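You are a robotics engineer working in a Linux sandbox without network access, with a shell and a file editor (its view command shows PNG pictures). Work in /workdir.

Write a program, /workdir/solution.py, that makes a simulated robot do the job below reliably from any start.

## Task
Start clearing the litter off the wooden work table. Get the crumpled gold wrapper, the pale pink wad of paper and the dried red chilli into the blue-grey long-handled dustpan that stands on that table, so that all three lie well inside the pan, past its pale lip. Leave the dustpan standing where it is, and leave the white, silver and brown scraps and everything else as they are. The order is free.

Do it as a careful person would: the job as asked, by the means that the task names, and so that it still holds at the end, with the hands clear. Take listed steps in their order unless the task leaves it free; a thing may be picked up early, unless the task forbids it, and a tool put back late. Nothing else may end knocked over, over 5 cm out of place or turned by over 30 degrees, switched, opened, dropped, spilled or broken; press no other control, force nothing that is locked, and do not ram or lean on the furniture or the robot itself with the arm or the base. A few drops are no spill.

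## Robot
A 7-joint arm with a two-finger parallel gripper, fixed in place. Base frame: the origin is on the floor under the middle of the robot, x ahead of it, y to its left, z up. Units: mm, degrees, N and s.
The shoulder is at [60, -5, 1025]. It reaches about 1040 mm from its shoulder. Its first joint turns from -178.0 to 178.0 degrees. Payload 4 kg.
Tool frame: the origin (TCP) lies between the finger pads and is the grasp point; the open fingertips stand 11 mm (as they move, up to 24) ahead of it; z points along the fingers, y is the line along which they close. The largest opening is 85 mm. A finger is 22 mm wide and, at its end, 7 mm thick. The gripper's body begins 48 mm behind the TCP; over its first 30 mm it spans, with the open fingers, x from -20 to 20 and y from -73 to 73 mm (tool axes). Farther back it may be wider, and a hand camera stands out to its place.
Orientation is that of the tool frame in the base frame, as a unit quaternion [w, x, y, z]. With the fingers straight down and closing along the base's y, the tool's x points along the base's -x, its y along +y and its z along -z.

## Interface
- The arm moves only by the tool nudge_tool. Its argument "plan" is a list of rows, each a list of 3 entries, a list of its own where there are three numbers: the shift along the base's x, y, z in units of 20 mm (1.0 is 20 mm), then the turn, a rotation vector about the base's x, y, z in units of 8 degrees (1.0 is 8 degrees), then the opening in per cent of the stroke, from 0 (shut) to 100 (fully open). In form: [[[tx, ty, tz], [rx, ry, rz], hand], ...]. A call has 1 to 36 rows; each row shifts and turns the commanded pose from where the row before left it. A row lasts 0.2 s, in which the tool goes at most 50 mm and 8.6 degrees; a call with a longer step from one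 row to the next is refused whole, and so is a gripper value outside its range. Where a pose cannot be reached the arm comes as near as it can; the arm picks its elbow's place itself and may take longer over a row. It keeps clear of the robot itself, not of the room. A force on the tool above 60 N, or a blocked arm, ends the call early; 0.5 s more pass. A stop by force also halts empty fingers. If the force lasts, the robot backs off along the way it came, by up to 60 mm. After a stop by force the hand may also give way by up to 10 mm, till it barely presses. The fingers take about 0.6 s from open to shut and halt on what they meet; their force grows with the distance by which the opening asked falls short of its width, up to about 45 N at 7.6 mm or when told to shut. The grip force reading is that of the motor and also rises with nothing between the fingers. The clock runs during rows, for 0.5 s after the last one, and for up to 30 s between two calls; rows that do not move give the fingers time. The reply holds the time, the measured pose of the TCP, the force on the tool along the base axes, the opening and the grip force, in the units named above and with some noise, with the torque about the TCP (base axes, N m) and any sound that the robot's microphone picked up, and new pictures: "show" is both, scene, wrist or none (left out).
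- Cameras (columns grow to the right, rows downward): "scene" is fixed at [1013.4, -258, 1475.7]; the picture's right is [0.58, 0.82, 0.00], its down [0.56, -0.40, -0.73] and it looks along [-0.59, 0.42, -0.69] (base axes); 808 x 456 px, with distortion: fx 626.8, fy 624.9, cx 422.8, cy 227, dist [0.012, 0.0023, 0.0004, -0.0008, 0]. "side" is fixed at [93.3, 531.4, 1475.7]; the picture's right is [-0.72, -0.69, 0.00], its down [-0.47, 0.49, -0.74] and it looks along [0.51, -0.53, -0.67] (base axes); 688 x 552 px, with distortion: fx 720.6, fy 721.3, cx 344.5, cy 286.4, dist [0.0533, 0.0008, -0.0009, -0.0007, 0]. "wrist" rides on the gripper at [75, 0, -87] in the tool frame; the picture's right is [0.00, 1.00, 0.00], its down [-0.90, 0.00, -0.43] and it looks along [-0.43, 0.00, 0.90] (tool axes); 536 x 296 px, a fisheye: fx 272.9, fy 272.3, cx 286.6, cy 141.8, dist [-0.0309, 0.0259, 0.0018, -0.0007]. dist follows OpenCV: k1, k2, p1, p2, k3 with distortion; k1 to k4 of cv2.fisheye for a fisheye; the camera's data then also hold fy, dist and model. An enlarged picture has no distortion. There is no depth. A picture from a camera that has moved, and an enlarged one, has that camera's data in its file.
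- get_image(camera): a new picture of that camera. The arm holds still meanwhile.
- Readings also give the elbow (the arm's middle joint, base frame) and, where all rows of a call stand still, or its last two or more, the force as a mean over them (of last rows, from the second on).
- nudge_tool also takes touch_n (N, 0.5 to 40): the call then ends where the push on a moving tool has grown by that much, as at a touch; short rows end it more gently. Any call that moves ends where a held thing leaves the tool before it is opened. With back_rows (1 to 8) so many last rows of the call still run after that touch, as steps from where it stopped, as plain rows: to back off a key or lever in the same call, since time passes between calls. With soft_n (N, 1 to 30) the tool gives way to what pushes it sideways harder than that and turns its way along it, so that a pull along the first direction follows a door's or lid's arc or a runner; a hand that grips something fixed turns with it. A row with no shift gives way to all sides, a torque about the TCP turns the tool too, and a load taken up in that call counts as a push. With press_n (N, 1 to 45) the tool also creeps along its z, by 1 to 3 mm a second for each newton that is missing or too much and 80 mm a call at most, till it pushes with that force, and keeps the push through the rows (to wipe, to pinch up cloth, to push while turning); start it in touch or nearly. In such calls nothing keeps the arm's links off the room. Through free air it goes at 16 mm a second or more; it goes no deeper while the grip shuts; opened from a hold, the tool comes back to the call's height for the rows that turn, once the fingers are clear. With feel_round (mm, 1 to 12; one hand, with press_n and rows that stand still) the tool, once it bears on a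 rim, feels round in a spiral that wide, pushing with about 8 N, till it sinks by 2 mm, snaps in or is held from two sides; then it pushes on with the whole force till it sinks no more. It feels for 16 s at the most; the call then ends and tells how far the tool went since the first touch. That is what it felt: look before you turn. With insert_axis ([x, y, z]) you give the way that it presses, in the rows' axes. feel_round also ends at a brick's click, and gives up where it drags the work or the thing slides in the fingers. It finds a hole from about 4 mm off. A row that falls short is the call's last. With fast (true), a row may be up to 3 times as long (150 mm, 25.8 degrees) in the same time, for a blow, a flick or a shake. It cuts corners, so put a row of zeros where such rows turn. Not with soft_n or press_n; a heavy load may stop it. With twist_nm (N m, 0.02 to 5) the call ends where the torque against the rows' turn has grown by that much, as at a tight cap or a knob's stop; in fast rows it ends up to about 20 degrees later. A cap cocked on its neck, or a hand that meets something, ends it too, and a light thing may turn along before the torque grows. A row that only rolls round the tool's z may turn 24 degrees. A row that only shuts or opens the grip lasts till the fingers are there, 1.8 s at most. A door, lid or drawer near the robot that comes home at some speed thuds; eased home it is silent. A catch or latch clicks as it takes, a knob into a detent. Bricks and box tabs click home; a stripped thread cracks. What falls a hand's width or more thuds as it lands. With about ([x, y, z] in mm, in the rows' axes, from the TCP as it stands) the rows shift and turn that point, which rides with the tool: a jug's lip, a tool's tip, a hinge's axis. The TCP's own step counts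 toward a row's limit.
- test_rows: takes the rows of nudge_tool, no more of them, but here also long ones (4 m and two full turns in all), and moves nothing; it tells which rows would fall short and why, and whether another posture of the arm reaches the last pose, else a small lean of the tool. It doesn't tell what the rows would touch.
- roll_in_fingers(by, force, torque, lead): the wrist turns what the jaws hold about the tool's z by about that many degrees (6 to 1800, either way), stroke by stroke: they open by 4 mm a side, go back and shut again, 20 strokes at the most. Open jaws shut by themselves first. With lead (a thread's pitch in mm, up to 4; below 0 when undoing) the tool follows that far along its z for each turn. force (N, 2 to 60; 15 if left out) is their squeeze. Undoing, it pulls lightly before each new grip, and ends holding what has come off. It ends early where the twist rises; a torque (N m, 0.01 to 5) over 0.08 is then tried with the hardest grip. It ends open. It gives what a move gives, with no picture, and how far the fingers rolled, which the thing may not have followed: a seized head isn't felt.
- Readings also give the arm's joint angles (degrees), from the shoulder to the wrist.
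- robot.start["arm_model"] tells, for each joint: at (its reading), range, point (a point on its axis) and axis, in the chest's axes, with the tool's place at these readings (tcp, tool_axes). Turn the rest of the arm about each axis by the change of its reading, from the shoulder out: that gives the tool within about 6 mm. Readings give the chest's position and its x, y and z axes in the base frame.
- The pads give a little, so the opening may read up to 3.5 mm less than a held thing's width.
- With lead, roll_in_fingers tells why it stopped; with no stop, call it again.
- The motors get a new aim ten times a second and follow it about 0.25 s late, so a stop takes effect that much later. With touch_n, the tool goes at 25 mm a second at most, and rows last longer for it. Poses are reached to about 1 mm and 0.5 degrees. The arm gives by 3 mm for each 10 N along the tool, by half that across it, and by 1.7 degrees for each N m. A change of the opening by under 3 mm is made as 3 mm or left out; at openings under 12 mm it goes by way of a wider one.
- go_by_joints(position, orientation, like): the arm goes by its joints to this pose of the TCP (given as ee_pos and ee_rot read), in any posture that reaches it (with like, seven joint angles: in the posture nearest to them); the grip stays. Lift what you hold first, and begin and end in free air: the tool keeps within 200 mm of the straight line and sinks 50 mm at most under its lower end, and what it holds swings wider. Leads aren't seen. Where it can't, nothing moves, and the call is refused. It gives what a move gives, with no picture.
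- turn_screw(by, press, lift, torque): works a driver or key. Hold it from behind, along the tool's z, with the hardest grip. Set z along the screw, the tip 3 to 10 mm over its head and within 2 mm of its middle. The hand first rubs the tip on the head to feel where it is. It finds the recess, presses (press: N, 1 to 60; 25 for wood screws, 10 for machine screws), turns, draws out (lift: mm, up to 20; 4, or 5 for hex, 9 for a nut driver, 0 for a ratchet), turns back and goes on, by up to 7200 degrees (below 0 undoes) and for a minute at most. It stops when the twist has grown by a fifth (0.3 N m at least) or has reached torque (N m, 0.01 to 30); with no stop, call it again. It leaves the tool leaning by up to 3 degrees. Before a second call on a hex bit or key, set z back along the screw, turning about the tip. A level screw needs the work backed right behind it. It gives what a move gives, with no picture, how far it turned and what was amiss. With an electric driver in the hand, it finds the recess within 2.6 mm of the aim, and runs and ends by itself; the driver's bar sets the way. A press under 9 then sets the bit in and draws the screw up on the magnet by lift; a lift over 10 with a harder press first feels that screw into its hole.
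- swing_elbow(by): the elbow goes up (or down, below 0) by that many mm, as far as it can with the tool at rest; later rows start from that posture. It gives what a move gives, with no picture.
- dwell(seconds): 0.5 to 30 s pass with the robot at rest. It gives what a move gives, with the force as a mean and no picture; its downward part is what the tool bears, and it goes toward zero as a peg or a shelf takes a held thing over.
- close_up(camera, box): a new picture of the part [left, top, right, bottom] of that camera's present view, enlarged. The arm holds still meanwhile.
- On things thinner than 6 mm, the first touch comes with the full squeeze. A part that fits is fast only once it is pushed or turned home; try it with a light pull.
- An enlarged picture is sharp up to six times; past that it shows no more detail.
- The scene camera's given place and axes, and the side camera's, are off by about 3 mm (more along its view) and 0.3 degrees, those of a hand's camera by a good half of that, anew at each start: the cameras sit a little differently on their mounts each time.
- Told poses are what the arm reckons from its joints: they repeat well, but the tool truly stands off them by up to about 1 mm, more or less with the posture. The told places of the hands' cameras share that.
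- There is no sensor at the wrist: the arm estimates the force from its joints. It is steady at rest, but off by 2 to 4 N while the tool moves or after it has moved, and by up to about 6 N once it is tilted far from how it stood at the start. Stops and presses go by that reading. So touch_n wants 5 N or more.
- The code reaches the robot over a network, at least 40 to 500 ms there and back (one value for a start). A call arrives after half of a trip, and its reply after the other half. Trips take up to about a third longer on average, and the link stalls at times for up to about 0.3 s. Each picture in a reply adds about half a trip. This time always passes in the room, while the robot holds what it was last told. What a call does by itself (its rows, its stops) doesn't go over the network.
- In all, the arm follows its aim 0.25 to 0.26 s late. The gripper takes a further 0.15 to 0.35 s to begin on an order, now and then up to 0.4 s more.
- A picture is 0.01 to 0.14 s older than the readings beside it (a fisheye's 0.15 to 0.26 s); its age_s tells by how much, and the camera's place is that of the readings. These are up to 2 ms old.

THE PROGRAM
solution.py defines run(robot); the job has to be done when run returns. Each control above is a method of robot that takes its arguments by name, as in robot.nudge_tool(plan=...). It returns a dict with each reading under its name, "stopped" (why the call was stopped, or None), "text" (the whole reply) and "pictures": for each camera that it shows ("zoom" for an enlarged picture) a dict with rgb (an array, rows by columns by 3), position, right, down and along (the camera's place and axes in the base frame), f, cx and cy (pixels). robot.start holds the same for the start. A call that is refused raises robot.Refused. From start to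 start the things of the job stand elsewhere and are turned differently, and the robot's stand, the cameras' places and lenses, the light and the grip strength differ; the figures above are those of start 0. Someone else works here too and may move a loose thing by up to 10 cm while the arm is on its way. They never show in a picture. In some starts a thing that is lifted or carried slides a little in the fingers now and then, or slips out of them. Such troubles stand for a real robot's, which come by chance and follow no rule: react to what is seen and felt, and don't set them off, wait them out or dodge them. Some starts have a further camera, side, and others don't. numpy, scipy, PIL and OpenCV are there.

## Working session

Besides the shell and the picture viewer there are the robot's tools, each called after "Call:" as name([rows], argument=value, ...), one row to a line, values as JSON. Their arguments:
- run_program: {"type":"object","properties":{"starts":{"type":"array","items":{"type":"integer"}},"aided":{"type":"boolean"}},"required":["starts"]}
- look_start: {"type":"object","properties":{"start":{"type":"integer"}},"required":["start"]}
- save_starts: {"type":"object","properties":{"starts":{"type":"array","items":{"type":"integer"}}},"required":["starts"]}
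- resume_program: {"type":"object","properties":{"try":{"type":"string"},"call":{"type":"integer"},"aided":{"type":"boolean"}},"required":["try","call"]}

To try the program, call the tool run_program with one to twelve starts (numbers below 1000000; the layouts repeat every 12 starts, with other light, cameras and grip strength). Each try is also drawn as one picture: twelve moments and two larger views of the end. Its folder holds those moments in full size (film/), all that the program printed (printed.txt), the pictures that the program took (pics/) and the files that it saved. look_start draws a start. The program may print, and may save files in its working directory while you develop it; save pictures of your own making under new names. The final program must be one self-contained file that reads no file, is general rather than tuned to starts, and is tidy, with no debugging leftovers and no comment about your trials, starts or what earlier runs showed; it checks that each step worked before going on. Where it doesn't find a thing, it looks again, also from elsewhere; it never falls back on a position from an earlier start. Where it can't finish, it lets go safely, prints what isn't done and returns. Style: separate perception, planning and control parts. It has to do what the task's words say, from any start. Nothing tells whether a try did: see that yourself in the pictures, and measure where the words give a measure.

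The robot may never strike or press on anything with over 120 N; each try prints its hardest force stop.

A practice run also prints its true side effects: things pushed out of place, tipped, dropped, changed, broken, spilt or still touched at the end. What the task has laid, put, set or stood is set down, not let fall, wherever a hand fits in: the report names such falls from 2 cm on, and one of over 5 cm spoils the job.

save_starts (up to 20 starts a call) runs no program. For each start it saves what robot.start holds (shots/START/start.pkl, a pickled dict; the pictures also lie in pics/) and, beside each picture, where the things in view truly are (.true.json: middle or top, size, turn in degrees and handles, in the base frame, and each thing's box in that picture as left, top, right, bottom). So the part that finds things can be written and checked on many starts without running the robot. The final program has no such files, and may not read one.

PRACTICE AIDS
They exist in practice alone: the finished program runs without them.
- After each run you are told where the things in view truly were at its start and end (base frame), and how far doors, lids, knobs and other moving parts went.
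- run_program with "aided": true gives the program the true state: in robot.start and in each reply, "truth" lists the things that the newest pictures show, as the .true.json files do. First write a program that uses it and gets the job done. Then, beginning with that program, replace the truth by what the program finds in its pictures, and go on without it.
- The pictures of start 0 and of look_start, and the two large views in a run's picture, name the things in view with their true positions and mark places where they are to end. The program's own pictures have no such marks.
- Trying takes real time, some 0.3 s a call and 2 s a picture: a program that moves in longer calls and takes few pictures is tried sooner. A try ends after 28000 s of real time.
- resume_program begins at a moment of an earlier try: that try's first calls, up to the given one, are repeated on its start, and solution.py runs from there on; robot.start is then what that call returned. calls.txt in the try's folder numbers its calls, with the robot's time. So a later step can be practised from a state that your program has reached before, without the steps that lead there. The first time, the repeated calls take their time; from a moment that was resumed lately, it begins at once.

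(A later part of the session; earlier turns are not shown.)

View /tmp/a.png

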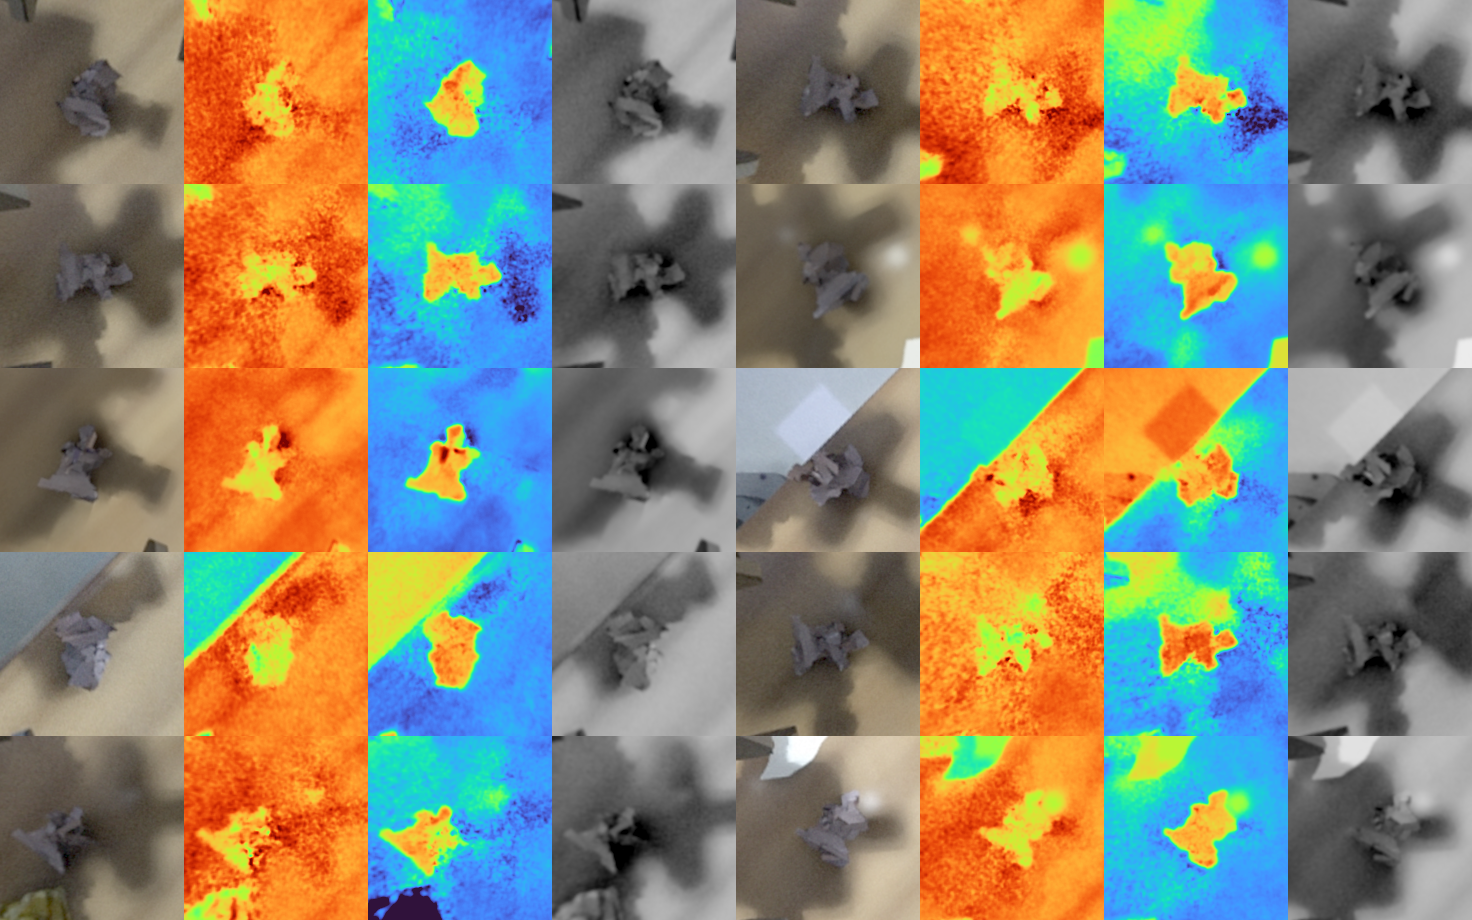

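```bash
cd /workdir; wc -l src/*.py; cat src/a_geometry.py src/b_perception.py
```

```text
  298 src/a_geometry.py
  392 src/b_perception.py
  305 src/c_planning.py
  378 src/d_control.py
 1373 total
"""Picks the gold wrapper, the pink wad and the red chilli off the table and sets them down in the dustpan.

Parts: shapes and kinematics, perception, planning, control.
Units are mm and degrees, in the base frame unless said otherwise.

A pose is [x, y, z, heading, lean_x, lean_y]: the TCP, the compass direction of the tool's x (the
camera's side), and the angle and direction by which the wrist leans away from above the TCP.
Bodies are modelled as sets of balls, rows of [x, y, z, radius].
"""
from dataclasses import dataclass, replace
from itertools import permutations

import cv2
import numpy as np
from scipy.optimize import minimize
from scipy.spatial import cKDTree
from scipy.spatial.transform import Rotation


# ======================================================================================
# Shapes and kinematics
# ======================================================================================

@dataclass(frozen=True)
class Kind:
    """A piece of litter: its height, the size of its coloured part from above, and its hue (see View)."""
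    name: str
    height: float
    length: float
    width: float
    hue: tuple


CHILLI = Kind("dried red chilli", 12, 72, 12, (0.6, 0.3))
WRAPPER = Kind("gold wrapper", 24, 60, 40, (-0.13, -0.08))
WAD = Kind("pink wad", 26, 44, 34, (-0.11, 0.39))
LITTER = (CHILLI, WRAPPER, WAD)
STALK = 35          # the chilli's dark stalk reaches this far past its red body

STROKE = 85.0       # widest opening of the fingers
WRIST_BACK = 309.5  # from the TCP back to the wrist joint
UP = np.array([0.0, 0.0, 1.0])


def direction(degrees):
    """Level unit vectors in these compass directions."""
    angle = np.radians(degrees)
    return np.stack([np.cos(angle), np.sin(angle)], -1)


def bearing(vector):
    return np.degrees(np.arctan2(vector[..., 1], vector[..., 0]))


def wrap(degrees):
    return (degrees + 180) % 360 - 180


def norm(vectors):
    return np.linalg.norm(vectors, axis=-1)


def excess(value, limit=0.0):
    return np.maximum(value - limit, 0.0)


def grid(*axes):
    """All combinations of the values on these axes, one to a row."""
    return np.stack(np.meshgrid(*axes, indexing="ij"), -1).reshape(-1, len(axes)).astype(float)


def join(*columns):
    """Stacks arrays side by side along their last axis; a plain number fills a column."""
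    shape = np.broadcast_shapes(*(np.shape(c)[:-1] for c in columns))
    return np.concatenate([np.broadcast_to(c, shape + (np.shape(c)[-1:] or (1,))) for c in columns], -1)


def ball_gaps(balls, others):
    """The gap from each of the balls to the nearest of the others."""
    gaps = np.full(balls.shape[:-1], np.inf)
    for other in others:
        gaps = np.minimum(gaps, norm(balls[..., :3] - other[:3]) - other[3])
    return gaps - balls[..., 3]


def lowest(balls):
    return (balls[..., 2] - balls[..., 3]).min(-1)


def tool_axes(poses):
    """The tool's x, y and z at these poses, as the columns of matrices."""
    flat = np.reshape(poses, (-1, 6))
    x = join(direction(flat[:, 3]), 0)
    upright = np.stack([x, np.cross(-UP, x), np.broadcast_to(-UP, x.shape)], -1)
    lean = Rotation.from_rotvec(join(-flat[:, 5:6], flat[:, 4:5], 0), degrees=True).as_matrix()
    return (lean @ upright).reshape(np.shape(poses)[:-1] + (3, 3))


def backed_off(poses, distance):
    """The poses drawn back along the fingers."""
    return poses - join(distance * tool_axes(poses)[..., 2], 0, 0, 0)


def raised(poses, distance):
    return poses + np.multiply.outer(distance, [0, 0, 1, 0, 0, 0])


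def from_tool(poses, balls):
    """Where balls that ride on the tool are at these poses."""
    return join(poses[..., None, :3] + balls[:, :3] @ np.swapaxes(tool_axes(poses), -1, -2), balls[:, 3:])


def to_tool(pose, balls):
    return join((balls[:, :3] - pose[:3]) @ tool_axes(pose), balls[:, 3:])


def finger_reach(opening):
    """How far the fingertips stand ahead of the TCP."""
    return np.interp(opening, [17, 30, 42, 59, 72, STROKE], [24, 23.1, 22, 18.6, 15.2, 10.5])


def fingertips(opening):
    """The corners of the fingertips in the tool frame, as small balls."""
    return np.array([[x, side * (opening / 2 + y), finger_reach(opening) - 1.5, 1.5]
                     for side in (-1, 1) for x in (-9.5, 9.5) for y in (1.5, 5.5)])


def hand_balls(opening):
    """The fingers, the gripper's body, its cameras and the last link, in the tool frame."""
    half, tip = opening / 2, finger_reach(opening)
    finger = [(x, half + 3.5, tip - back, 7) for x in (-6, 6) for back in (7, 19)]
    finger += [(0, half + 7, tip - 32, 14), (0, half + 13, tip - 46, 19),
               (0, 36 + 0.42 * half, tip - 65, 20), (0, 42 + 0.28 * half, -68, 20)]
    body = [(0, 0, -72, 32), (0, 0, -105, 43), (0, 0, -145, 45), (0, 0, -185, 45), (0, 0, -225, 45),
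            (0, 0, -265, 50), (52, 0, -105, 17), (81, 0, -100, 22), (-45, 0, -106, 30),
            (58, -30, -150, 22), (58, 0, -152, 24), (58, 30, -150, 22)]
    return np.array(finger + [(x, -y, z, r) for x, y, z, r in finger] + body, float)


class Arm:
    """The arm's kinematics, built from the model that the robot gives of itself."""

    def __init__(self, start):
        model = start["arm_model"]
        axes, origin = np.array(start["chest axes"]), np.array(start["chest position"])
        self.zero = np.array(model["at"])
        self.limits = np.array(model["range"])
        self.points = np.array(model["point"]) @ axes + origin
        self.axes = np.array(model["axis"]) @ axes
        self.axes /= norm(self.axes)[:, None]
        self.tcp = np.array(model["tcp"]) @ axes + origin
        self.tool = (np.array(model["tool_axes"]) @ axes).T
        self.shoulder = np.array([*self.points[0, :2], self.points[1, 2]])
        self.upper = norm(self.points[3] - self.points[1])
        self.fore = norm(self.points[5] - self.points[3])

    def forward(self, joints):
        """The TCP, the tool's axes, and a point and the direction of each joint's axis."""
        turns = Rotation.from_rotvec(self.axes * (joints - self.zero)[:, None], degrees=True).as_matrix()
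        turn, shift, points, axes = np.eye(3), np.zeros(3), [], []
        for point, axis, own in zip(self.points, self.axes, turns):
            points.append(turn @ point + shift)
            axes.append(turn @ axis)
            turn, shift = turn @ own, turn @ (point - own @ point) + shift
        return turn @ self.tcp + shift, turn @ self.tool, np.array(points), np.array(axes)

    def track(self, joints, path):
        """The joint angles and elbow places that the arm takes along a path, by least joint motion."""
        angles, elbows = [], []
        for position, wanted in zip(path[:, :3], tool_axes(path)):
            for _ in range(2):
                tcp, tool, points, axes = self.forward(joints)
                error = np.r_[(position - tcp) / 1000, Rotation.from_matrix(wanted @ tool.T).as_rotvec()]
                jacobian = np.r_[np.cross(axes, tcp - points).T / 1000, axes.T]
                step = jacobian.T @ np.linalg.solve(jacobian @ jacobian.T + 1e-5 * np.eye(6), error)
                joints = joints + np.degrees(step)
            angles.append(joints)
            elbows.append(points[3])
        return np.array(angles), np.array(elbows)

    def upright_elbow(self, wrists):
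        """Where the elbow is when it stands straight above the line from shoulder to wrist."""
        span = norm(wrists - self.shoulder)[..., None]
        along = (wrists - self.shoulder) / span
        across = UP - along * along[..., 2:]
        foot = (span ** 2 + self.upper ** 2 - self.fore ** 2) / (2 * span)
        rise = np.sqrt(excess(self.upper ** 2 - foot ** 2))
        return self.shoulder + along * foot + across / norm(across)[..., None] * rise

    def link_balls(self, elbows, wrists):
        """The upper arm and the forearm."""
        elbows, wrists = elbows[..., None, :], wrists[..., None, :]
        upper = self.shoulder + np.linspace(0, 1, 9)[:, None] * (elbows - self.shoulder)
        fore = elbows + np.linspace(0, 1, 8)[1:, None] * (wrists - elbows)
        radii = np.array([62, 56, 52, 50, 50, 50, 52, 58, 64, 58, 52, 46, 46, 48, 52, 58], float)
        return join(np.concatenate([upper, fore], -2), radii[:, None])

    def facing(self, poses):
        """The compass direction in which the arm stretches out to these poses."""
        return bearing(wrist_of(poses) - self.shoulder)


def wrist_of(poses):
    return backed_off(poses, WRIST_BACK)[..., :3]


@dataclass(frozen=True)
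class Pan:
    """The dustpan's place. Its own frame: origin on the table under the label, x across, y inward."""
    x: float
    y: float
    table: float
    yaw: float

    FLOOR = 3           # height of its floor over the table
    HALF_WIDTH = 135
    LIP_FRONT = -128.5
    LIP_BACK = -96
    BACK = 140

    def to_base(self, rows):
        """Points or balls, from the pan's frame to the base frame."""
        level = rows[..., :1] * direction(self.yaw) + rows[..., 1:2] * direction(self.yaw + 90)
        return join(level + (self.x, self.y), rows[..., 2:3] + self.table, rows[..., 3:])

    def local(self, points):
        offset = points[..., :2] - (self.x, self.y)
        return np.stack([offset @ direction(self.yaw), offset @ direction(self.yaw + 90)], -1)

    def covers(self, points, margin=0.0):
        x, y = np.moveaxis(self.local(points), -1, 0)
        return (abs(x) < self.HALF_WIDTH + margin) & (y > self.LIP_FRONT - margin) & (y < self.BACK + margin)

    def ground(self, point):
        """The height of what lies under this point: the pan's floor or the table."""
        return self.table + self.FLOOR * float(self.covers(point, -10))

    def depth_inside(self, balls):
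        """How far the outermost of these balls lies within the flat floor behind the lip."""
        x, y = np.moveaxis(self.local(balls), -1, 0)
        return (np.minimum(110 - abs(x), -self.LIP_BACK - abs(y)) - balls[..., 3]).min(-1)

    def rim(self):
        """Balls along the top edge of the side walls, the back wall and its comb."""
        corners = np.array([[132, -112, 12], [132, -50, 53], [132, 0, 76], [130, 50, 92], [126, 95, 101],
                            [105, 122, 106], [60, 122, 110], [0, 122, 112]], float)
        side = np.concatenate([np.linspace(a, b, 7) for a, b in zip(corners, corners[1:])])
        radii = np.interp(side[:, 1], [60, 122], [4, 16])
        side = join(side - UP * excess(radii, 4)[:, None], radii[:, None])
        return self.to_base(np.r_[side, side * (-1, 1, 1, 1)])

    def walls(self):
        """Balls that fill the walls from the rim down."""
        rim = self.rim()[::2]
        layers = [join(rim[:, :2], self.table + share * (rim[:, 2:3] - self.table), 14)
                  for share in (0.1, 0.3, 0.5, 0.7, 0.95)]
        return np.concatenate(layers)

    def handle(self):
        """Balls along the long handle, which leans back a little and ends in a bent grip."""
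        z = np.arange(0, 890, 15.0)
        y = np.interp(z, [0, 100, 740, 886], [106, 108, 133, 180])
        radii = np.interp(z, [110, 130, 700, 800], [16, 12, 13, 45])
        return self.to_base(np.stack([0 * z, y, z, radii], -1))

    def distance_to(self, other):
        """The farthest that any corner of the pan lies from the same corner of the other."""
        corners = grid([-self.HALF_WIDTH, self.HALF_WIDTH], [self.LIP_FRONT, self.BACK], [0])
        return norm((self.to_base(corners) - other.to_base(corners))[:, :2]).max()


@dataclass(frozen=True)
class State:
    """What the robot's readings say of the arm."""
    pose: np.ndarray
    joints: np.ndarray
    elbow: np.ndarray
    opening: float

    @staticmethod
    def read(reply, arm):
        w, x, y, z = reply["ee_rot"]
        axes = Rotation.from_quat([x, y, z, w]).as_matrix()
        back = -axes[:, 2]
        lean = direction(bearing(back)) * np.degrees(np.arccos(np.clip(back[2], -1, 1)))
        pose = np.r_[reply["ee_pos"], 0, lean]
        own_x = axes[:, 0] @ tool_axes(pose)
        joints = np.array(reply["joint angles"], float)
        # Headings aren't wrapped: they count along with the last joint, which can't turn all round.
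        expected = arm.facing(pose) + joints[6]
        pose[3] = expected + wrap(-bearing(own_x) - expected)
        return State(pose, joints, np.array(reply["elbow"], float), float(reply["gripper_width"]))

    def balls(self, arm):
        return np.r_[from_tool(self.pose, hand_balls(self.opening)),
                     arm.link_balls(self.elbow, wrist_of(self.pose))]


# ======================================================================================
# Perception
# ======================================================================================

@dataclass(frozen=True)
class Patch:
    """A square of a level plane, cut into cells: rows run along y, columns along x."""
    x: float
    y: float
    half: float
    cell: float

    @property
    def size(self):
        return int(2 * self.half / self.cell) + 1

    def place(self, rows, columns):
        return np.stack([columns, rows], -1) * self.cell + (self.x - self.half, self.y - self.half)

    def index(self, points):
        cells = np.rint((points[..., :2] - (self.x - self.half, self.y - self.half)) / self.cell)
        cells = np.clip(cells, 0, self.size - 1).astype(int)
        return cells[..., 1], cells[..., 0]

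    def points(self, z):
        return join(self.place(*np.indices((self.size, self.size))), z)

    def disc(self, radius):
        return cv2.getStructuringElement(cv2.MORPH_ELLIPSE, (2 * int(round(radius / self.cell)) + 1,) * 2)

    def opened(self, mask, radius):
        return cv2.morphologyEx(mask.astype(np.uint8), cv2.MORPH_OPEN, self.disc(radius)) > 0

    def closed(self, mask, radius):
        return cv2.morphologyEx(mask.astype(np.uint8), cv2.MORPH_CLOSE, self.disc(radius)) > 0

    def distance(self, mask):
        """Each cell's distance from the mask."""
        return np.minimum(cv2.distanceTransform((~mask).astype(np.uint8), cv2.DIST_L2, 5), 1e4) * self.cell

    def depth(self, mask):
        """How far within the mask each cell lies; below 0 outside it."""
        return self.distance(~mask) - self.distance(mask)

    def ring(self, mask, near, far):
        distance = self.distance(mask)
        return (distance > near) & (distance < far)


def workspace(cell):
    return Patch(300, 0, 1000, cell)


def project(camera, points):
    """The pixels at which a camera sees these points, and whether they fall within its picture."""
    offset = points - camera["position"]
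    x, y, z = offset @ camera["right"], offset @ camera["down"], offset @ camera["along"]
    k = camera["dist"]
    if camera["model"] == "fisheye":
        radius = np.hypot(x, y) + 1e-9
        angle = np.minimum(np.arctan2(radius, z), 1.5)
        scale = angle * np.polyval([k[3], k[2], k[1], k[0], 1], angle ** 2) / radius
< truncated lines 367-369 >
.../ np.maximum(z, 1)
        square = x * x + y * y
        scale = np.polyval([k[4], k[1], k[0], 1], np.minimum(square, 2))
        x, y, ahead = (x * scale + 2 * k[2] * x * y + k[3] * (square + 2 * x * x),
                       y * scale + 2 * k[3] * x * y + k[2] * (square + 2 * y * y), (z > 1) & (square < 2))
    column, row = camera["f"] * x + camera["cx"], camera["fy"] * y + camera["cy"]
    height, width = camera["rgb"].shape[:2]
    return column, row, ahead & (column > 1) & (column < width - 2) & (row > 1) & (row < height - 2)


def hidden(eye, points, balls):
    """Whether any of the balls stands in the line of sight from the eye to each point."""
    rays = (points - eye).astype(np.float32)
    lengths = norm(rays)
    rays /= lengths[..., None]
    covered = np.zeros(lengths.shape, bool)
    for ball in balls:
        offset = (ball[:3] - eye).astype(np.float32)
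        square = float(offset @ offset - ball[3] ** 2)
        if square > 0:
            along = rays @ offset
            covered |= (along > square ** 0.5) & (along < lengths)
    return covered


class View:
    """A picture whose colours are told relative to the table's wood, which cancels light and cast.

    The channels are redness log(R/G), blueness log(B/G) and brightness log(G), all 0 on the wood.
    """

    def __init__(self, picture, robot_balls):
        self.camera = picture
        self.eye = np.array(picture["position"], float)
        self.robot_balls = robot_balls + (0, 0, 0, 3)
        red, green, blue = np.moveaxis(np.log(cv2.GaussianBlur(np.float32(picture["rgb"]), (0, 0), 0.8) + 4), -1, 0)
        colours = np.stack([red - green, blue - green, green], -1)
        orange = colours[(abs(colours[..., 0] - 0.22) < 0.22) & (abs(colours[..., 1] + 0.38) < 0.24) & (green > 3.4)]
        self.colours = colours - np.median(orange, 0) if len(orange) > 500 else np.full_like(colours, 9)

    def sample(self, points):
        """The colours at these points, and whether the points fall within the picture."""
        column, row, inside = project(self.camera, np.reshape(points, (-1,) + points.shape[-2:]))
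        colours = cv2.remap(self.colours, np.float32(column), np.float32(row), cv2.INTER_LINEAR)
        return colours.reshape(points.shape), inside.reshape(points.shape[:-1])

    def in_sight(self, points, screens=()):
        """Whether these points are in sight past the robot and other screens."""
        return ~hidden(self.eye, points, [*self.robot_balls, *screens])

    def look(self, points, screens=()):
        """The colours at these points, and whether they are in the picture and in sight."""
        colours, seen = self.sample(points)
        seen[seen] = self.in_sight(points[seen], screens)
        return colours, seen


WOOD_HUE = (0.0, 0.0)
GREY_HUE = (-0.28, 0.39)    # of the pan, and of anything white


def hue_distance(colours, hue, blue_weight=1.0):
    return np.hypot(colours[..., 0] - hue[0], blue_weight * (colours[..., 1] - hue[1]))


def shaded(hue, colours, start, span, change):
    """The hue at these brightnesses: from a given darkness on, the room's bluer light takes over."""
    shade = np.clip((-colours[..., 2] - start) / span, 0, 1)
    return hue[0] + shade * change[0], hue[1] + shade * change[1]


def is_wood(colours):
    slack = np.clip(-0.064 * colours[..., 2], 0, 0.064)
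    return hue_distance(colours, shaded(WOOD_HUE, colours, 0, 1, (-0.04, 0.11))) < 0.11 + slack


def is_grey(colours):
    return hue_distance(colours, shaded(GREY_HUE, colours, 0.2, 0.4, (-0.06, 0.06))) < 0.12


def off_pink(colours):
    return hue_distance(colours, shaded(WAD.hue, colours, 0.3, 1, (-0.03, 0.1)), 0.6)


def has_colour_of(kind, colours):
    redness, blueness = colours[..., 0], colours[..., 1]
    if kind is CHILLI:
        return (redness > 0.3) & (blueness > -0.1)
    if kind is WRAPPER:
        return (redness < -0.06) & (redness > -0.3) & (redness + 0.7 * blueness < -0.085)
    return (redness + 0.7 * blueness > 0.095) & (off_pink(colours) < 0.1)


# ----- the dustpan -----

PAN_PATTERN = [  # left, right, front, back, brightness against the wood; later rows lie on top
    (-135, 135, Pan.LIP_FRONT, Pan.LIP_BACK, 0.5),
    (-135, 135, Pan.LIP_BACK, Pan.BACK, -0.32),
    (-53, 53, -18, 19, -0.9),
    (-48, -23, -11, 13, 0.45),
    (-17, 45, -13, 1, 0.5),
]


def pan_pattern(local, blur):
    """The brightness and the greyness expected at points of the pan's frame."""
    def within(value, low, high):
        return 0.5 * (np.tanh((value - low) / blur) - np.tanh((value - high) / blur))

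    brightness, greyness = np.zeros(local.shape[:-1]), np.zeros(local.shape[:-1])
    for left, right, front, back, level in PAN_PATTERN:
        share = within(local[..., 0], left, right) * within(local[..., 1], front, back)
        brightness += share * (level - brightness)
        greyness += share * (1 - greyness)
    return brightness, greyness


def on_pan_pattern(local):
    """The parts of the pattern that the walls don't hide: the floor, the lip and the wood before it."""
    x, y = abs(local[..., 0]), local[..., 1]
    return ((x < 90) & (y > -150) & (y < 50)) | ((x < 155) & (y > -150) & (y < -114))


def pan_features(colours):
    return np.clip(colours[..., 2], -1, 0.8), np.clip(colours[..., 1] / 0.35, 0, 1) * (colours[..., 0] < 0.1)


def search_pan(view, table):
    """The place at which the pan's pattern best matches a view, if the table has this height."""
    area, stencil = workspace(8), Patch(0, 0, 216, 8)
    colours, seen = view.look(area.points(table + Pan.FLOOR))
    grey = is_grey(colours) & seen
    pale, wood = grey & (colours[..., 2] > 0.15), is_wood(colours) & seen
    maps = np.float32([pale, grey & ~pale, wood])
    best, found = -1.0, None
    for yaw in range(0, 360, 9):
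        local = Pan(0, 0, table, yaw).local(stencil.points(0))
        brightness, greyness = pan_pattern(local, 1)
        used, front = on_pan_pattern(local), local[..., 1] < Pan.LIP_BACK
        light, dark = used & (brightness > 0.3), used & (brightness < -0.2)
        weights = [(light & front) / (light & front).sum() + 0.7 * (light & ~front) / (light & ~front).sum(),
                   dark / dark.sum(), (used & (greyness < 0.1)) / (used & (greyness < 0.1)).sum()]
        parts = [cv2.filter2D(m, -1, np.float32(w), borderType=cv2.BORDER_CONSTANT) for m, w in zip(maps, weights)]
        score = parts[0] * (parts[1] + 0.1) * (parts[2] + 0.1)
        if score.max() > best:
            best = score.max()
            found = Pan(*area.place(*np.unravel_index(score.argmax(), score.shape)), table, yaw)
    return found


def fit_pan(view, guess, free_height=False):
    """Refines a guess of the pan's place. Gives the pan and how well its pattern matches (0 to 1)."""
    local = grid(np.arange(-154, 155, 4), np.arange(-149, 50, 3), [Pan.FLOOR])
    local = local[on_pan_pattern(local)]

    def moved(pan, step):
        return Pan(pan.x + step[0], pan.y + step[1], pan.table + sum(step[3:]), pan.yaw + step[2] / 2)

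    def mismatch(step, pan, points, brightness, greyness):
        bright, grey = pan_features(view.sample(moved(pan, step).to_base(points))[0])
        return -0.7 * correlation(bright, brightness) - 0.3 * correlation(grey, greyness)

    pan, match = guess, 0.0
    for blur in (9, 3):
        colours, seen = view.look(pan.to_base(local))
        if seen.mean() < 0.7:
            return guess, 0.0
        seen &= ~np.any([has_colour_of(kind, colours) for kind in LITTER], 0)
        simplex = np.eye(5, 4, -1) * blur if free_height else np.eye(4, 3, -1) * blur
        result = minimize(mismatch, simplex[0], (pan, local[seen], *pan_pattern(local[seen], blur)), "Nelder-Mead",
                          options={"initial_simplex": simplex, "xatol": 0.2, "fatol": 1e-3})
        pan, match = moved(pan, result.x), -result.fun
    return pan, match


def correlation(a, b):
    a, b = a - a.mean(), b - b.mean()
    return float(a @ b / (norm(a) * norm(b) + 1e-6))


PAN_MATCH = 0.8     # a pattern that matches at least this well is the pan
TABLE_HEIGHTS = (750, 850, 650)     # first guesses that span the heights of work tables


def find_pan(views, table=None):
    """Searches the views for the pan, and for the table's height unless that is given."""
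    for height in TABLE_HEIGHTS if table is None else [table]:
        for view in views:
            pan, match = fit_pan(view, search_pan(view, height), free_height=table is None)
            if match > PAN_MATCH and abs(pan.table - height) < 100:
                return pan
    return None


# ----- the litter -----

@dataclass(frozen=True)
class Sighting:
    """A piece of litter as one view shows it."""
    kind: Kind
    centre: np.ndarray  # its middle, at half its height
    axis: float         # compass direction of its length
    cells: np.ndarray   # the level places that its coloured part covers
    balls: np.ndarray
    quality: float      # 1 for a blob of just the right size, shape and surroundings


def litter_balls(kind, centre, axis, cells):
    """Balls that fill a piece of litter; the chilli's stalk is allowed for at both ends."""
    radius = kind.height / 2
    if kind is CHILLI:
        offsets = np.linspace(-1, 1, 11)[:, None] * direction(axis) * (kind.length / 2 + STALK - radius)
    else:
        rays = direction(axis + np.arange(0, 360, 45))
        extent = np.percentile((cells - centre[:2]) @ rays.T, 99, axis=0)
        offsets = np.r_[rays * excess(extent, radius)[:, None], [[0, 0]]]
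    return join(centre[:2] + offsets, centre[2], radius)


def blobs(area, mask, least, most):
    """The connected parts of a mask, cleared of specks and cracks, that cover so many square mm."""
    mask = area.closed(area.opened(area.closed(mask, 3), 2), 5)
    count, labels, stats, _ = cv2.connectedComponentsWithStats(mask.astype(np.uint8))
    return [labels == i for i in range(1, count) if least < stats[i, cv2.CC_STAT_AREA] * area.cell ** 2 < most]


def find_litter(view, kind, pan, area):
    """All blobs within the area that could be this piece of litter, the likeliest first."""
    points = area.points(pan.ground(np.array([area.x, area.y])) + kind.height / 2)
    colours, seen = view.sample(points)
    mask = has_colour_of(kind, colours) & seen
    seen &= area.distance(area.opened(mask, 2)) < 20
    seen[seen] = view.in_sight(points[seen], np.r_[pan.handle(), pan.walls() - (0, 0, 6, 4)])
    mask &= seen
    usual = 0.72 * kind.length * kind.width
    if kind is WAD:
        # In shade the varnish has a pinkish sheen, which is less blue than the wad next to it.
        for blob in blobs(area, mask, 0.2 * usual, np.inf):
            mask &= ~blob | (colours[..., 1] > 0.72 * np.percentile(colours[blob, 1], 80))
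    found = []
    for blob in blobs(area, mask, 0.2 * usual, 3.5 * usual):
        cells, ring = points[blob][:, :2], area.ring(blob, 3, 11)
        centre = points[blob].mean(0)
        spreads, axes = np.linalg.eigh(np.cov(cells.T))
        quality = (likeness(len(cells) * area.cell ** 2, usual, 0.8) * likeness(4 * spreads[1] ** 0.5, kind.length, 0.45)
                   * colour_likeness(kind, colours[blob], colours[ring & seen], pan.covers(centre))
                   * (0.5 + 0.5 * seen[ring].mean()))
        if quality > 0.2:
            axis = float(bearing(axes[:, 1]))
            found.append(Sighting(kind, centre, axis, cells, litter_balls(kind, centre, axis, cells), quality))
    return sorted(found, key=lambda sighting: -sighting.quality)


def likeness(value, usual, spread):
    return float(np.exp(-0.5 * (np.log(value / usual) / spread) ** 2))


def colour_likeness(kind, inside, around, in_pan):
    """How much a blob looks like this piece on the table or in the pan, not a sheen or something beyond."""
    if len(around) < 10:
        return 0.0
    colour = np.median(inside, 0)
    contrast = hue_distance(np.array(kind.hue), GREY_HUE if in_pan else WOOD_HUE)
    like = (np.interp(np.median(hue_distance(around, colour)) / contrast, [0.3, 0.6], [0, 1])
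            * np.interp(np.mean(is_wood(around) | is_grey(around)), [0, 0.5], [0, 1]))
    if kind is WAD:
        # White and silver scraps are less red, and a glaring flat scrap has no creases.
        creases = np.subtract(*np.percentile(inside[:, 2], [85, 30]))
        like *= np.interp(off_pink(colour), [0.05, 0.1], [1, 0]) * np.interp(creases, [0.06, 0.15], [0, 1])
    return float(like)


def table_outline(bare):
    """The table top: the convex outline of the largest stretch of bare wood."""
    contours, _ = cv2.findContours(bare.astype(np.uint8), cv2.RETR_EXTERNAL, cv2.CHAIN_APPROX_SIMPLE)
    outline = np.zeros(bare.shape, np.uint8)
    if contours:
        cv2.fillConvexPoly(outline, cv2.convexHull(max(contours, key=cv2.contourArea)), 1)
    return outline > 0


def find_neighbours(view, sighting, pan):
    """Small balls on whatever else lies round a piece of litter, where the fingers shouldn't land."""
    area = Patch(*sighting.centre[:2], 90, 2)
    points = area.points(sighting.centre[2] - sighting.kind.height / 4)
    colours, seen = view.look(points)
    own = np.zeros(seen.shape, bool)
    own[area.index(sighting.cells)] = True
    ground = is_wood(colours) | (is_grey(colours) & pan.covers(points))
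    other = seen & ~ground & (colours[..., 2] > -1) & (area.distance(own) > 7)
    other = area.opened(other & table_outline(area.opened(ground & seen, 4)), 2)
    other[1::2], other[:, 1::2] = False, False
    return join(points[other], 2)


ELBOW_ROOM = 620    # the free room round the robot
OVERHANG = 120      # a big thing may stand out this far over wood that shows bare


class TableMap:
    """Where the table is bare and where something covers it, gathered from all views so far."""

    def __init__(self):
        self.area = workspace(5)
        self.bare = np.zeros((self.area.size,) * 2, bool)
        self.covered = self.bare.copy()

    def add(self, view, pan):
        colours, seen = view.look(self.area.points(pan.table), np.r_[pan.handle(), pan.walls()] + (0, 0, 0, 6))
        wood = is_wood(colours)
        self.bare |= self.area.opened(seen & wood & (colours[..., 2] > -0.5), 12)
        self.covered |= seen & ~wood

    def top(self, pan):
        return table_outline(self.bare | pan.covers(self.area.points(0)))

    def tall_things(self, pan, robot):
        """Where something tall may be: on or near big covered stretches, and beyond the table as seen.

        The room next to the robot, and between it and the table, counts as free.
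        """
        points, top = self.area.points(0), self.top(pan)
        in_pan = pan.covers(points, 15)
        big = self.area.opened(self.covered & ~self.bare & top & ~in_pan, 42)
        free = table_outline(top | (norm(points[..., :2] - robot[:2]) < ELBOW_ROOM)) & ~big
        return (~free | (self.area.distance(~free & self.covered) < OVERHANG)) & ~in_pan
```

```bash
cd /workdir; cat src/c_planning.py
```

```text
# ======================================================================================
# Planning
# ======================================================================================

HOVER = 75          # the hand looks at a piece from this far back along the fingers
APPROACH = 45       # the last straight stretch into the pan
RELEASE = 18        # the fingers open by this much to let go
CARRY_HEIGHT = 42   # just clears the scraps on the table
TALL = 330          # big and unknown things are taken to be this tall
LEANS = np.array([lean for lean in grid(np.arange(-30, 31, 5), np.arange(-30, 31, 5)) if norm(lean) < 33])


def ramp(value, free, scale, limit=np.inf):
    """A cost that is 0 up to free, 1 at free + scale, and infinite past the limit."""
    return np.where(value > limit, np.inf, (excess(value, free) / scale) ** 2)


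class World:
    """What the arm has to keep clear of: the pan's walls and handle, and wherever tall things may be."""

    def __init__(self, arm, pan, table_map):
        self.arm, self.pan, self.area = arm, pan, table_map.area
        self.handle = pan.handle()
        self.within_table = self.area.depth(table_map.top(pan))
        self.to_tall = -self.area.depth(table_map.tall_things(pan, arm.shoulder))
        rim = pan.rim()
        self.walls = []
        for top in pan.table + np.arange(25, 130, 12):
            mask = np.zeros(self.within_table.shape, np.uint8)
            for ball in rim[rim[:, 2] + rim[:, 3] > top - 12]:
                row, column = self.area.index(ball)
                cv2.circle(mask, (int(column), int(row)), int(round(ball[3] / self.area.cell)), 1, -1)
            self.walls.append((top, self.area.distance(mask > 0)))

    def lift(self, balls, margin, layers):
        """How far each set of balls must rise to clear these layers of obstacles by the margin."""
        index, reach = self.area.index(balls), balls[..., 3] + margin
        needed = np.zeros(balls.shape[:-2])
        for top, distance in layers:
            overlap = reach ** 2 - excess(distance[index]) ** 2
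            rise = np.where(overlap > 0, top + np.sqrt(excess(overlap)) - balls[..., 2], 0)
            needed = np.maximum(needed, rise.max(-1))
        return needed

    def tall_gap(self, balls):
        above = balls[..., 2] - balls[..., 3] > self.pan.table + TALL
        return np.where(above, np.inf, self.to_tall[self.area.index(balls)] - balls[..., 3]).min(-1)

    def handle_gap(self, balls):
        x, y, radius = (np.interp(balls[..., 2], self.handle[:, 2], self.handle[:, i]) for i in (0, 1, 3))
        return (np.hypot(balls[..., 0] - x, balls[..., 1] - y) - radius - balls[..., 3]).min(-1)

    def arm_cost(self, poses, headroom=0):
        """How awkward the poses are for the arm's links, which may have to rise by the headroom."""
        wrists = wrist_of(poses)
        elbows = self.arm.upright_elbow(wrists)
        span = norm(wrists - self.arm.shoulder)
        stretch = np.maximum(span, norm(wrists + UP * headroom - self.arm.shoulder))
        outward = np.sum((elbows - self.arm.shoulder)[..., :2] * direction(self.arm.facing(poses)), -1)
        gap = self.handle_gap(self.arm.link_balls(elbows, wrists))
        return (ramp(stretch, 690, 18, 724) + ramp(-span, -300, 25, -258) + ramp(-outward, -90, 30, -35)
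                + ramp(-gap, -55, 14, -20))

    def hand_cost(self, poses, body):
        """How awkward the poses are for the last joint, and how near the hand comes to things."""
        balls = from_tool(poses, body)
        near_walls = sum(weight * (self.lift(balls, margin, self.walls) > 0)
                         for margin, weight in ((24, 0.7), (16, 2), (10, 6), (5, 1000)))
        return (ramp(abs(poses[..., 3] - self.arm.facing(poses)), 100, 30, 152)
                + ramp(-self.handle_gap(balls), -40, 12, -12) + np.where(near_walls < 1000, near_walls, np.inf)
                + ramp(-self.tall_gap(balls), -10, 8, 50))


def turn_cost(poses, state):
    return abs(poses[..., 3] - state.pose[3]) / 200


def best_first(poses, costs, count):
    """The cheapest feasible poses, skipping any that is much like a cheaper one."""
    chosen = []
    for i in np.argsort(costs)[:400]:
        if np.isfinite(costs[i]) and len(chosen) < count and all(
                norm((poses[i] - poses[j]) * (1, 1, 1, 0.7, 3, 3)) > 25 for j in chosen):
            chosen.append(i)
    return chosen


# ----- grasps -----

@dataclass(frozen=True)
class Grasp:
    pose: np.ndarray
    opening: float      # of the fingers on the way down
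    width: float        # of the piece between them
    cost: float


def closing_fingertips(opening, width):
    """All the places that the fingertips pass while they shut on a piece of about this width."""
    return np.concatenate([fingertips(w) for w in np.linspace(max(width - 10, 0), opening, 3)])


def plan_grasps(world, state, sighting, neighbours):
    """Ways to take a piece across its narrow side with the fingertips at the table, the best first."""
    kind, ground = sighting.kind, world.pan.ground(sighting.centre)
    facing = bearing(sighting.centre - world.arm.shoulder)
    others = cKDTree(neighbours[:, :2]) if neighbours is not None and len(neighbours) else None
    options = []
    for turn in np.arange(-180, 180, 10):
        askew = abs(wrap(2 * turn)) / 2
        if kind is CHILLI and askew > 30:
            continue
        heading = facing + wrap(sighting.axis + turn - facing)
        along, across = ((sighting.cells - sighting.centre[:2]) @ direction([heading, heading + 90]).T).T
        between = abs(along) < 16
        low, high = np.percentile(across[between] if between.any() else across, [0.5, 99.5])
        width = high - low
        poses = join(sighting.centre + join(direction(heading + 90) * (low + high) / 2, 0), heading, LEANS)
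        sinking = (lowest(from_tool(poses, fingertips(0))) - ground) / np.cos(np.radians(norm(LEANS)))
        poses = backed_off(poses, -sinking[:, None])
        upper_tip = from_tool(poses, fingertips(width)).reshape(-1, 2, 4, 4)[..., 2].min(-1).max(-1) - ground
        shared = (world.arm_cost(poses, HOVER) + turn_cost(poses, state) + ramp(norm(LEANS), 0, 10)
                  + ramp(upper_tip, 2, kind.height / 5) + width / 10 + ramp(width, 55, 8)
                  + ramp(askew, 0, 8 if kind is CHILLI else 90))
        for slack, narrowness in ((30, 0), (18, 1.5)):
            opening = min(width + slack, STROKE)
            tips = from_tool(poses, closing_fingertips(opening, width))
            placed = backed_off(poses, excess(ground - lowest(tips))[:, None])
            off_table = -world.within_table[world.area.index(tips)].min(-1)
            costs = (shared + narrowness + world.hand_cost(placed, hand_balls(opening))
                     + np.minimum(ramp(off_table, -5, 12), 4))
            if others is not None:
                costs += ramp(-others.query(tips[..., :2])[0].min(-1), -14, 5)
            options += [Grasp(pose, opening, width, cost) for pose, cost in zip(placed, costs)]
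    chosen = best_first(np.array([g.pose for g in options]), np.array([g.cost for g in options]), 4)
    return [options[i] for i in chosen]


# ----- places in the pan -----

def plan_drops(world, state, load, width, lying, to_come):
    """Poses that set the load down deep in the pan, beside what lies there, with room for what is to come."""
    pan = world.pan
    spots = pan.to_base(grid(np.arange(-72, 73, 12), np.arange(-48, 49, 12), [pan.FLOOR + 20]))
    leaning = join(spots[:, None], 0, LEANS[None])
    arm_costs = world.arm_cost(leaning, 70) + ramp(norm(LEANS), 0, 14)
    easiest = np.argsort(arm_costs, 1)[:, :5]
    rows = np.arange(len(spots))[:, None]
    poses, costs = leaning[rows, easiest].reshape(-1, 6), arm_costs[rows, easiest].ravel()
    poses, costs = poses[np.isfinite(costs)], costs[np.isfinite(costs)]
    turns = np.arange(-150, 151, 15)
    facing = bearing(np.array([pan.x, pan.y]) - world.arm.shoulder[:2])
    poses = (poses[:, None] + np.multiply.outer(facing + turns, [0, 0, 0, 1, 0, 0])).reshape(-1, 6)
    costs = np.repeat(costs, len(turns))

    floor = pan.table + pan.FLOOR
    poses = raised(poses, floor - lowest(from_tool(poses, np.r_[load, fingertips(width)])))
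    piece = from_tool(poses, load)
    fall = (piece[..., 2] - piece[..., 3]).mean(-1) - floor
    costs = costs + ramp(-pan.depth_inside(piece), -32, 10, -10) + ramp(fall, 2, 5) + turn_cost(poses, state)
    opened = hand_balls(min(width + RELEASE, STROKE))
    if len(lying):
        low_parts = np.r_[load, opened[opened[:, 2] > -15]]
        costs += np.minimum(ramp(-ball_gaps(from_tool(poses, low_parts), lying).min(-1), -14, 5), 30)
    keep = np.argsort(costs)[:2500]
    poses, costs, piece = poses[keep], costs[keep], piece[keep]
    body = np.r_[load, opened]
    costs += np.maximum(world.hand_cost(poses, body), world.hand_cost(backed_off(poses, APPROACH), body))

    keep = np.argsort(costs)[:400]
    poses, costs, piece = poses[keep], costs[keep], piece[keep]
    spot_costs = np.minimum(arm_costs.min(1), 30) + ramp(-pan.depth_inside(join(spots[:, None], 28)), -32, 10)
    costs += [room_cost(spots, spot_costs, np.r_[lying, balls], to_come) for balls in piece]
    return poses[best_first(poses, costs, 6)]


def room_cost(spots, spot_costs, lying, count):
    """The cost of the best spots that are left for so many more pieces."""
    if count == 0:
        return 0.0
    costs = spot_costs + ramp(-ball_gaps(join(spots, 28), lying), -14, 6)
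    if count == 1:
        return costs.min()
    return (costs[:, None] + costs + ramp(-norm(spots[:, None] - spots), -70, 6)).min()


# ----- places to look from -----

def plan_looks(world, state, mount, points, heights):
    """Poses at these heights over the table from which the hand's camera sees the points, the best first."""
    steps = np.arange(-360, 361, 60)
    offsets = grid(steps, steps, heights, np.arange(-135, 136, 30))
    places = offsets + (*points.mean(0)[:2], world.pan.table, 0)
    places[:, 3] += bearing(places - join(world.arm.shoulder, 0))
    leans = np.r_[[[0, 0]], 18 * direction(np.arange(0, 360, 60))]
    poses = join(places[:, None], leans[None]).reshape(-1, 6)
    eyes = from_tool(poses, join(mount["position"][None], 0))[:, 0, :3]
    rays = points.mean(0) - eyes
    costs = (world.arm_cost(poses) + ramp(np.degrees(np.arccos(-rays[:, 2] / norm(rays))), 10, 15, 55)
             + ramp(norm(poses[:, 4:]), 0, 25) + 2 * turn_cost(poses, state)
             + norm(poses[:, :3] - state.pose[:3]) / 300)
    poses, costs, eyes = (values[np.isfinite(costs)] for values in (poses, costs, eyes))
    body = hand_balls(STROKE)
    balls = np.concatenate([from_tool(poses, body), world.arm.link_balls(
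        world.arm.upright_elbow(wrist_of(poses)), wrist_of(poses))], 1)
    in_tool = (points - poses[:, None, :3]) @ tool_axes(poses)
    seen = project(mount, in_tool)[2] & ~hidden(mount["position"], in_tool, body + (0, 0, 0, 3))
    costs += (world.hand_cost(poses, body) + ramp(-world.handle_gap(balls), -90, 20)
              + ramp(-world.tall_gap(balls), -30, 20, -10) + 40 * (1 - seen.mean(1)))
    keep = np.argsort(costs)[:60]
    screens = np.r_[world.pan.walls(), world.handle]
    costs = costs[keep] + [20 * hidden(eye, points, screens).mean() for eye in eyes[keep]]
    return poses[keep][best_first(poses[keep], costs, 5)]


def search_places(world, state):
    """Places that cover the free part of the table within reach, in an order that starts near the hand."""
    places = join(grid(np.arange(-200, 1000, 250), np.arange(-875, 900, 250)), world.pan.table)
    index = world.area.index(places)
    places = places[(world.within_table[index] > -100) & (world.to_tall[index] > -60)
                    & (norm(places - world.arm.shoulder) < 900)]
    return places[np.argsort(norm(places - state.pose[:3]))]


# ----- routes -----

def spread(corners, count):
    """So many evenly spaced points along a line of corners, and its length."""
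    stations = np.r_[0, np.cumsum(norm(np.diff(corners, axis=0)) + 1e-6)]
    wanted = np.linspace(0, stations[-1], count)
    return np.stack([np.interp(wanted, stations, column) for column in corners.T], -1), stations[-1]


def sweep(start, goal, vias, pace, count):
    """Poses along a level line through the via points; a pace under 1 turns the hand early."""
    places, length = spread(np.array([start[:2], *vias, goal[:2]]), count)
    share = np.linspace(0, 1, count)[:, None]
    turned = np.clip(share / pace if pace < 1 else 1 - (1 - share) * pace, 0, 1)
    return join(places, start[2] + share * (goal[2] - start[2]), start[3:] + turned * (goal[3:] - start[3:])), length


def clear_of_obstacles(world, paths, lengths, body, height):
    """The paths, raised no more than is needed to pass over the scraps, the walls and tall things."""
    balls = from_tool(paths, body)
    over_table = excess(world.pan.table + height - lowest(balls))
    # A path may come as near to tall things as its ends are.
    slack = excess(20 - world.tall_gap(balls[0, [0, -1]]).min())
    lifts = np.maximum(over_table, world.lift(balls, 14, [*world.walls, (world.pan.table + TALL, world.to_tall + slack)]))
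    stations = np.linspace(0, 1, paths.shape[1]) * np.asarray(lengths)[:, None]
    apart = excess(abs(stations[:, :, None] - stations[:, None, :]), 12)
    heights = ((paths[..., 2] + lifts)[:, None, :] - apart).max(-1)
    return raised(paths, np.where(lifts.max(1, keepdims=True) > 0, heights - paths[..., 2], 0))


def is_safe(world, state, path, body):
    """Follows the path with the arm's model: no joint comes to its end and no link near the handle."""
    arm = world.arm
    joints, elbows = arm.track(state.joints, path)
    room = np.minimum(joints - arm.limits[:, 0], arm.limits[:, 1] - joints)
    gaps = world.handle_gap(np.concatenate([from_tool(path, body), arm.link_balls(elbows, wrist_of(path))], 1))
    missed = norm(arm.forward(joints[-1])[0] - path[-1, :3])
    return bool(np.all(room >= np.minimum(room[0] - 1, 3)) and gaps.min() >= min(gaps[0] - 2, 14) and missed < 3)


def densified(corners, step=12):
    """The path with poses at most a step apart, a degree counting as 3 mm."""
    legs = [np.linspace(a, b, int(norm((b - a) * (1, 1, 1, 3, 3, 3)) / step) + 2)[1:]
            for a, b in zip(corners, corners[1:])]
    return np.concatenate([corners[:1], *legs])


def plan_route(world, state, goal, opening, load=(), onward=None):
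    """A path to the goal that goes round the handle and over the rest; a load stays low over the table.

    With onward, the straight move from the goal on to that pose must be possible too.
    """
    body = np.array([*hand_balls(max(opening, state.opening)), *hand_balls(min(opening, state.opening))[:4], *load])
    height = CARRY_HEIGHT if len(load) else CARRY_HEIGHT + 15
    ring = np.concatenate([world.handle[0, :2] + radius * direction(world.pan.yaw + np.arange(0, 360, 30))
                           for radius in (200, 310)])
    out = norm(ring - world.arm.shoulder[:2])
    ring = ring[(out > 300) & (out < 800) & (world.within_table[world.area.index(ring)] > 30)]
    tiers = ([()], [(), *zip(ring)], list(permutations(ring, 2)))
    for tier, good_enough in zip(tiers, (1.0, 25.0, np.inf)):
        ways = [(vias, pace) for vias in tier for pace in (1, 0.5, 2)]
        if not ways:
            continue
        paths, lengths = (np.array(v) for v in zip(*(sweep(state.pose, goal, *way, 28) for way in ways)))
        lifted = clear_of_obstacles(world, paths, lengths, body, height)
        balls = from_tool(lifted, body)
        awkward = np.minimum(world.arm_cost(lifted) + ramp(-world.handle_gap(balls), -50, 12), 60)
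        too_high = (excess(lowest(balls), world.pan.table + height + 8) / 400 if len(load)
                    else excess(lifted[..., 2] - paths[..., 2], height) / 15000)
        costs = (excess(awkward.max(1) - awkward[:, [0, -1]].max(1)) + too_high.mean(1) * lengths
                 + (lengths - norm(goal[:2] - state.pose[:2])) / 150 + [0.1 * (pace != 1) for _, pace in ways])
        for i in np.argsort(costs)[:6]:
            if costs[i] < good_enough:
                path, length = sweep(state.pose, goal, *ways[i], 90)
                path = clear_of_obstacles(world, path[None], [length], body, height)[0]
                path = np.array([state.pose, *path, goal])
                if is_safe(world, state, densified(path if onward is None else np.r_[path, [onward]]), body):
                    return path
    return None
```

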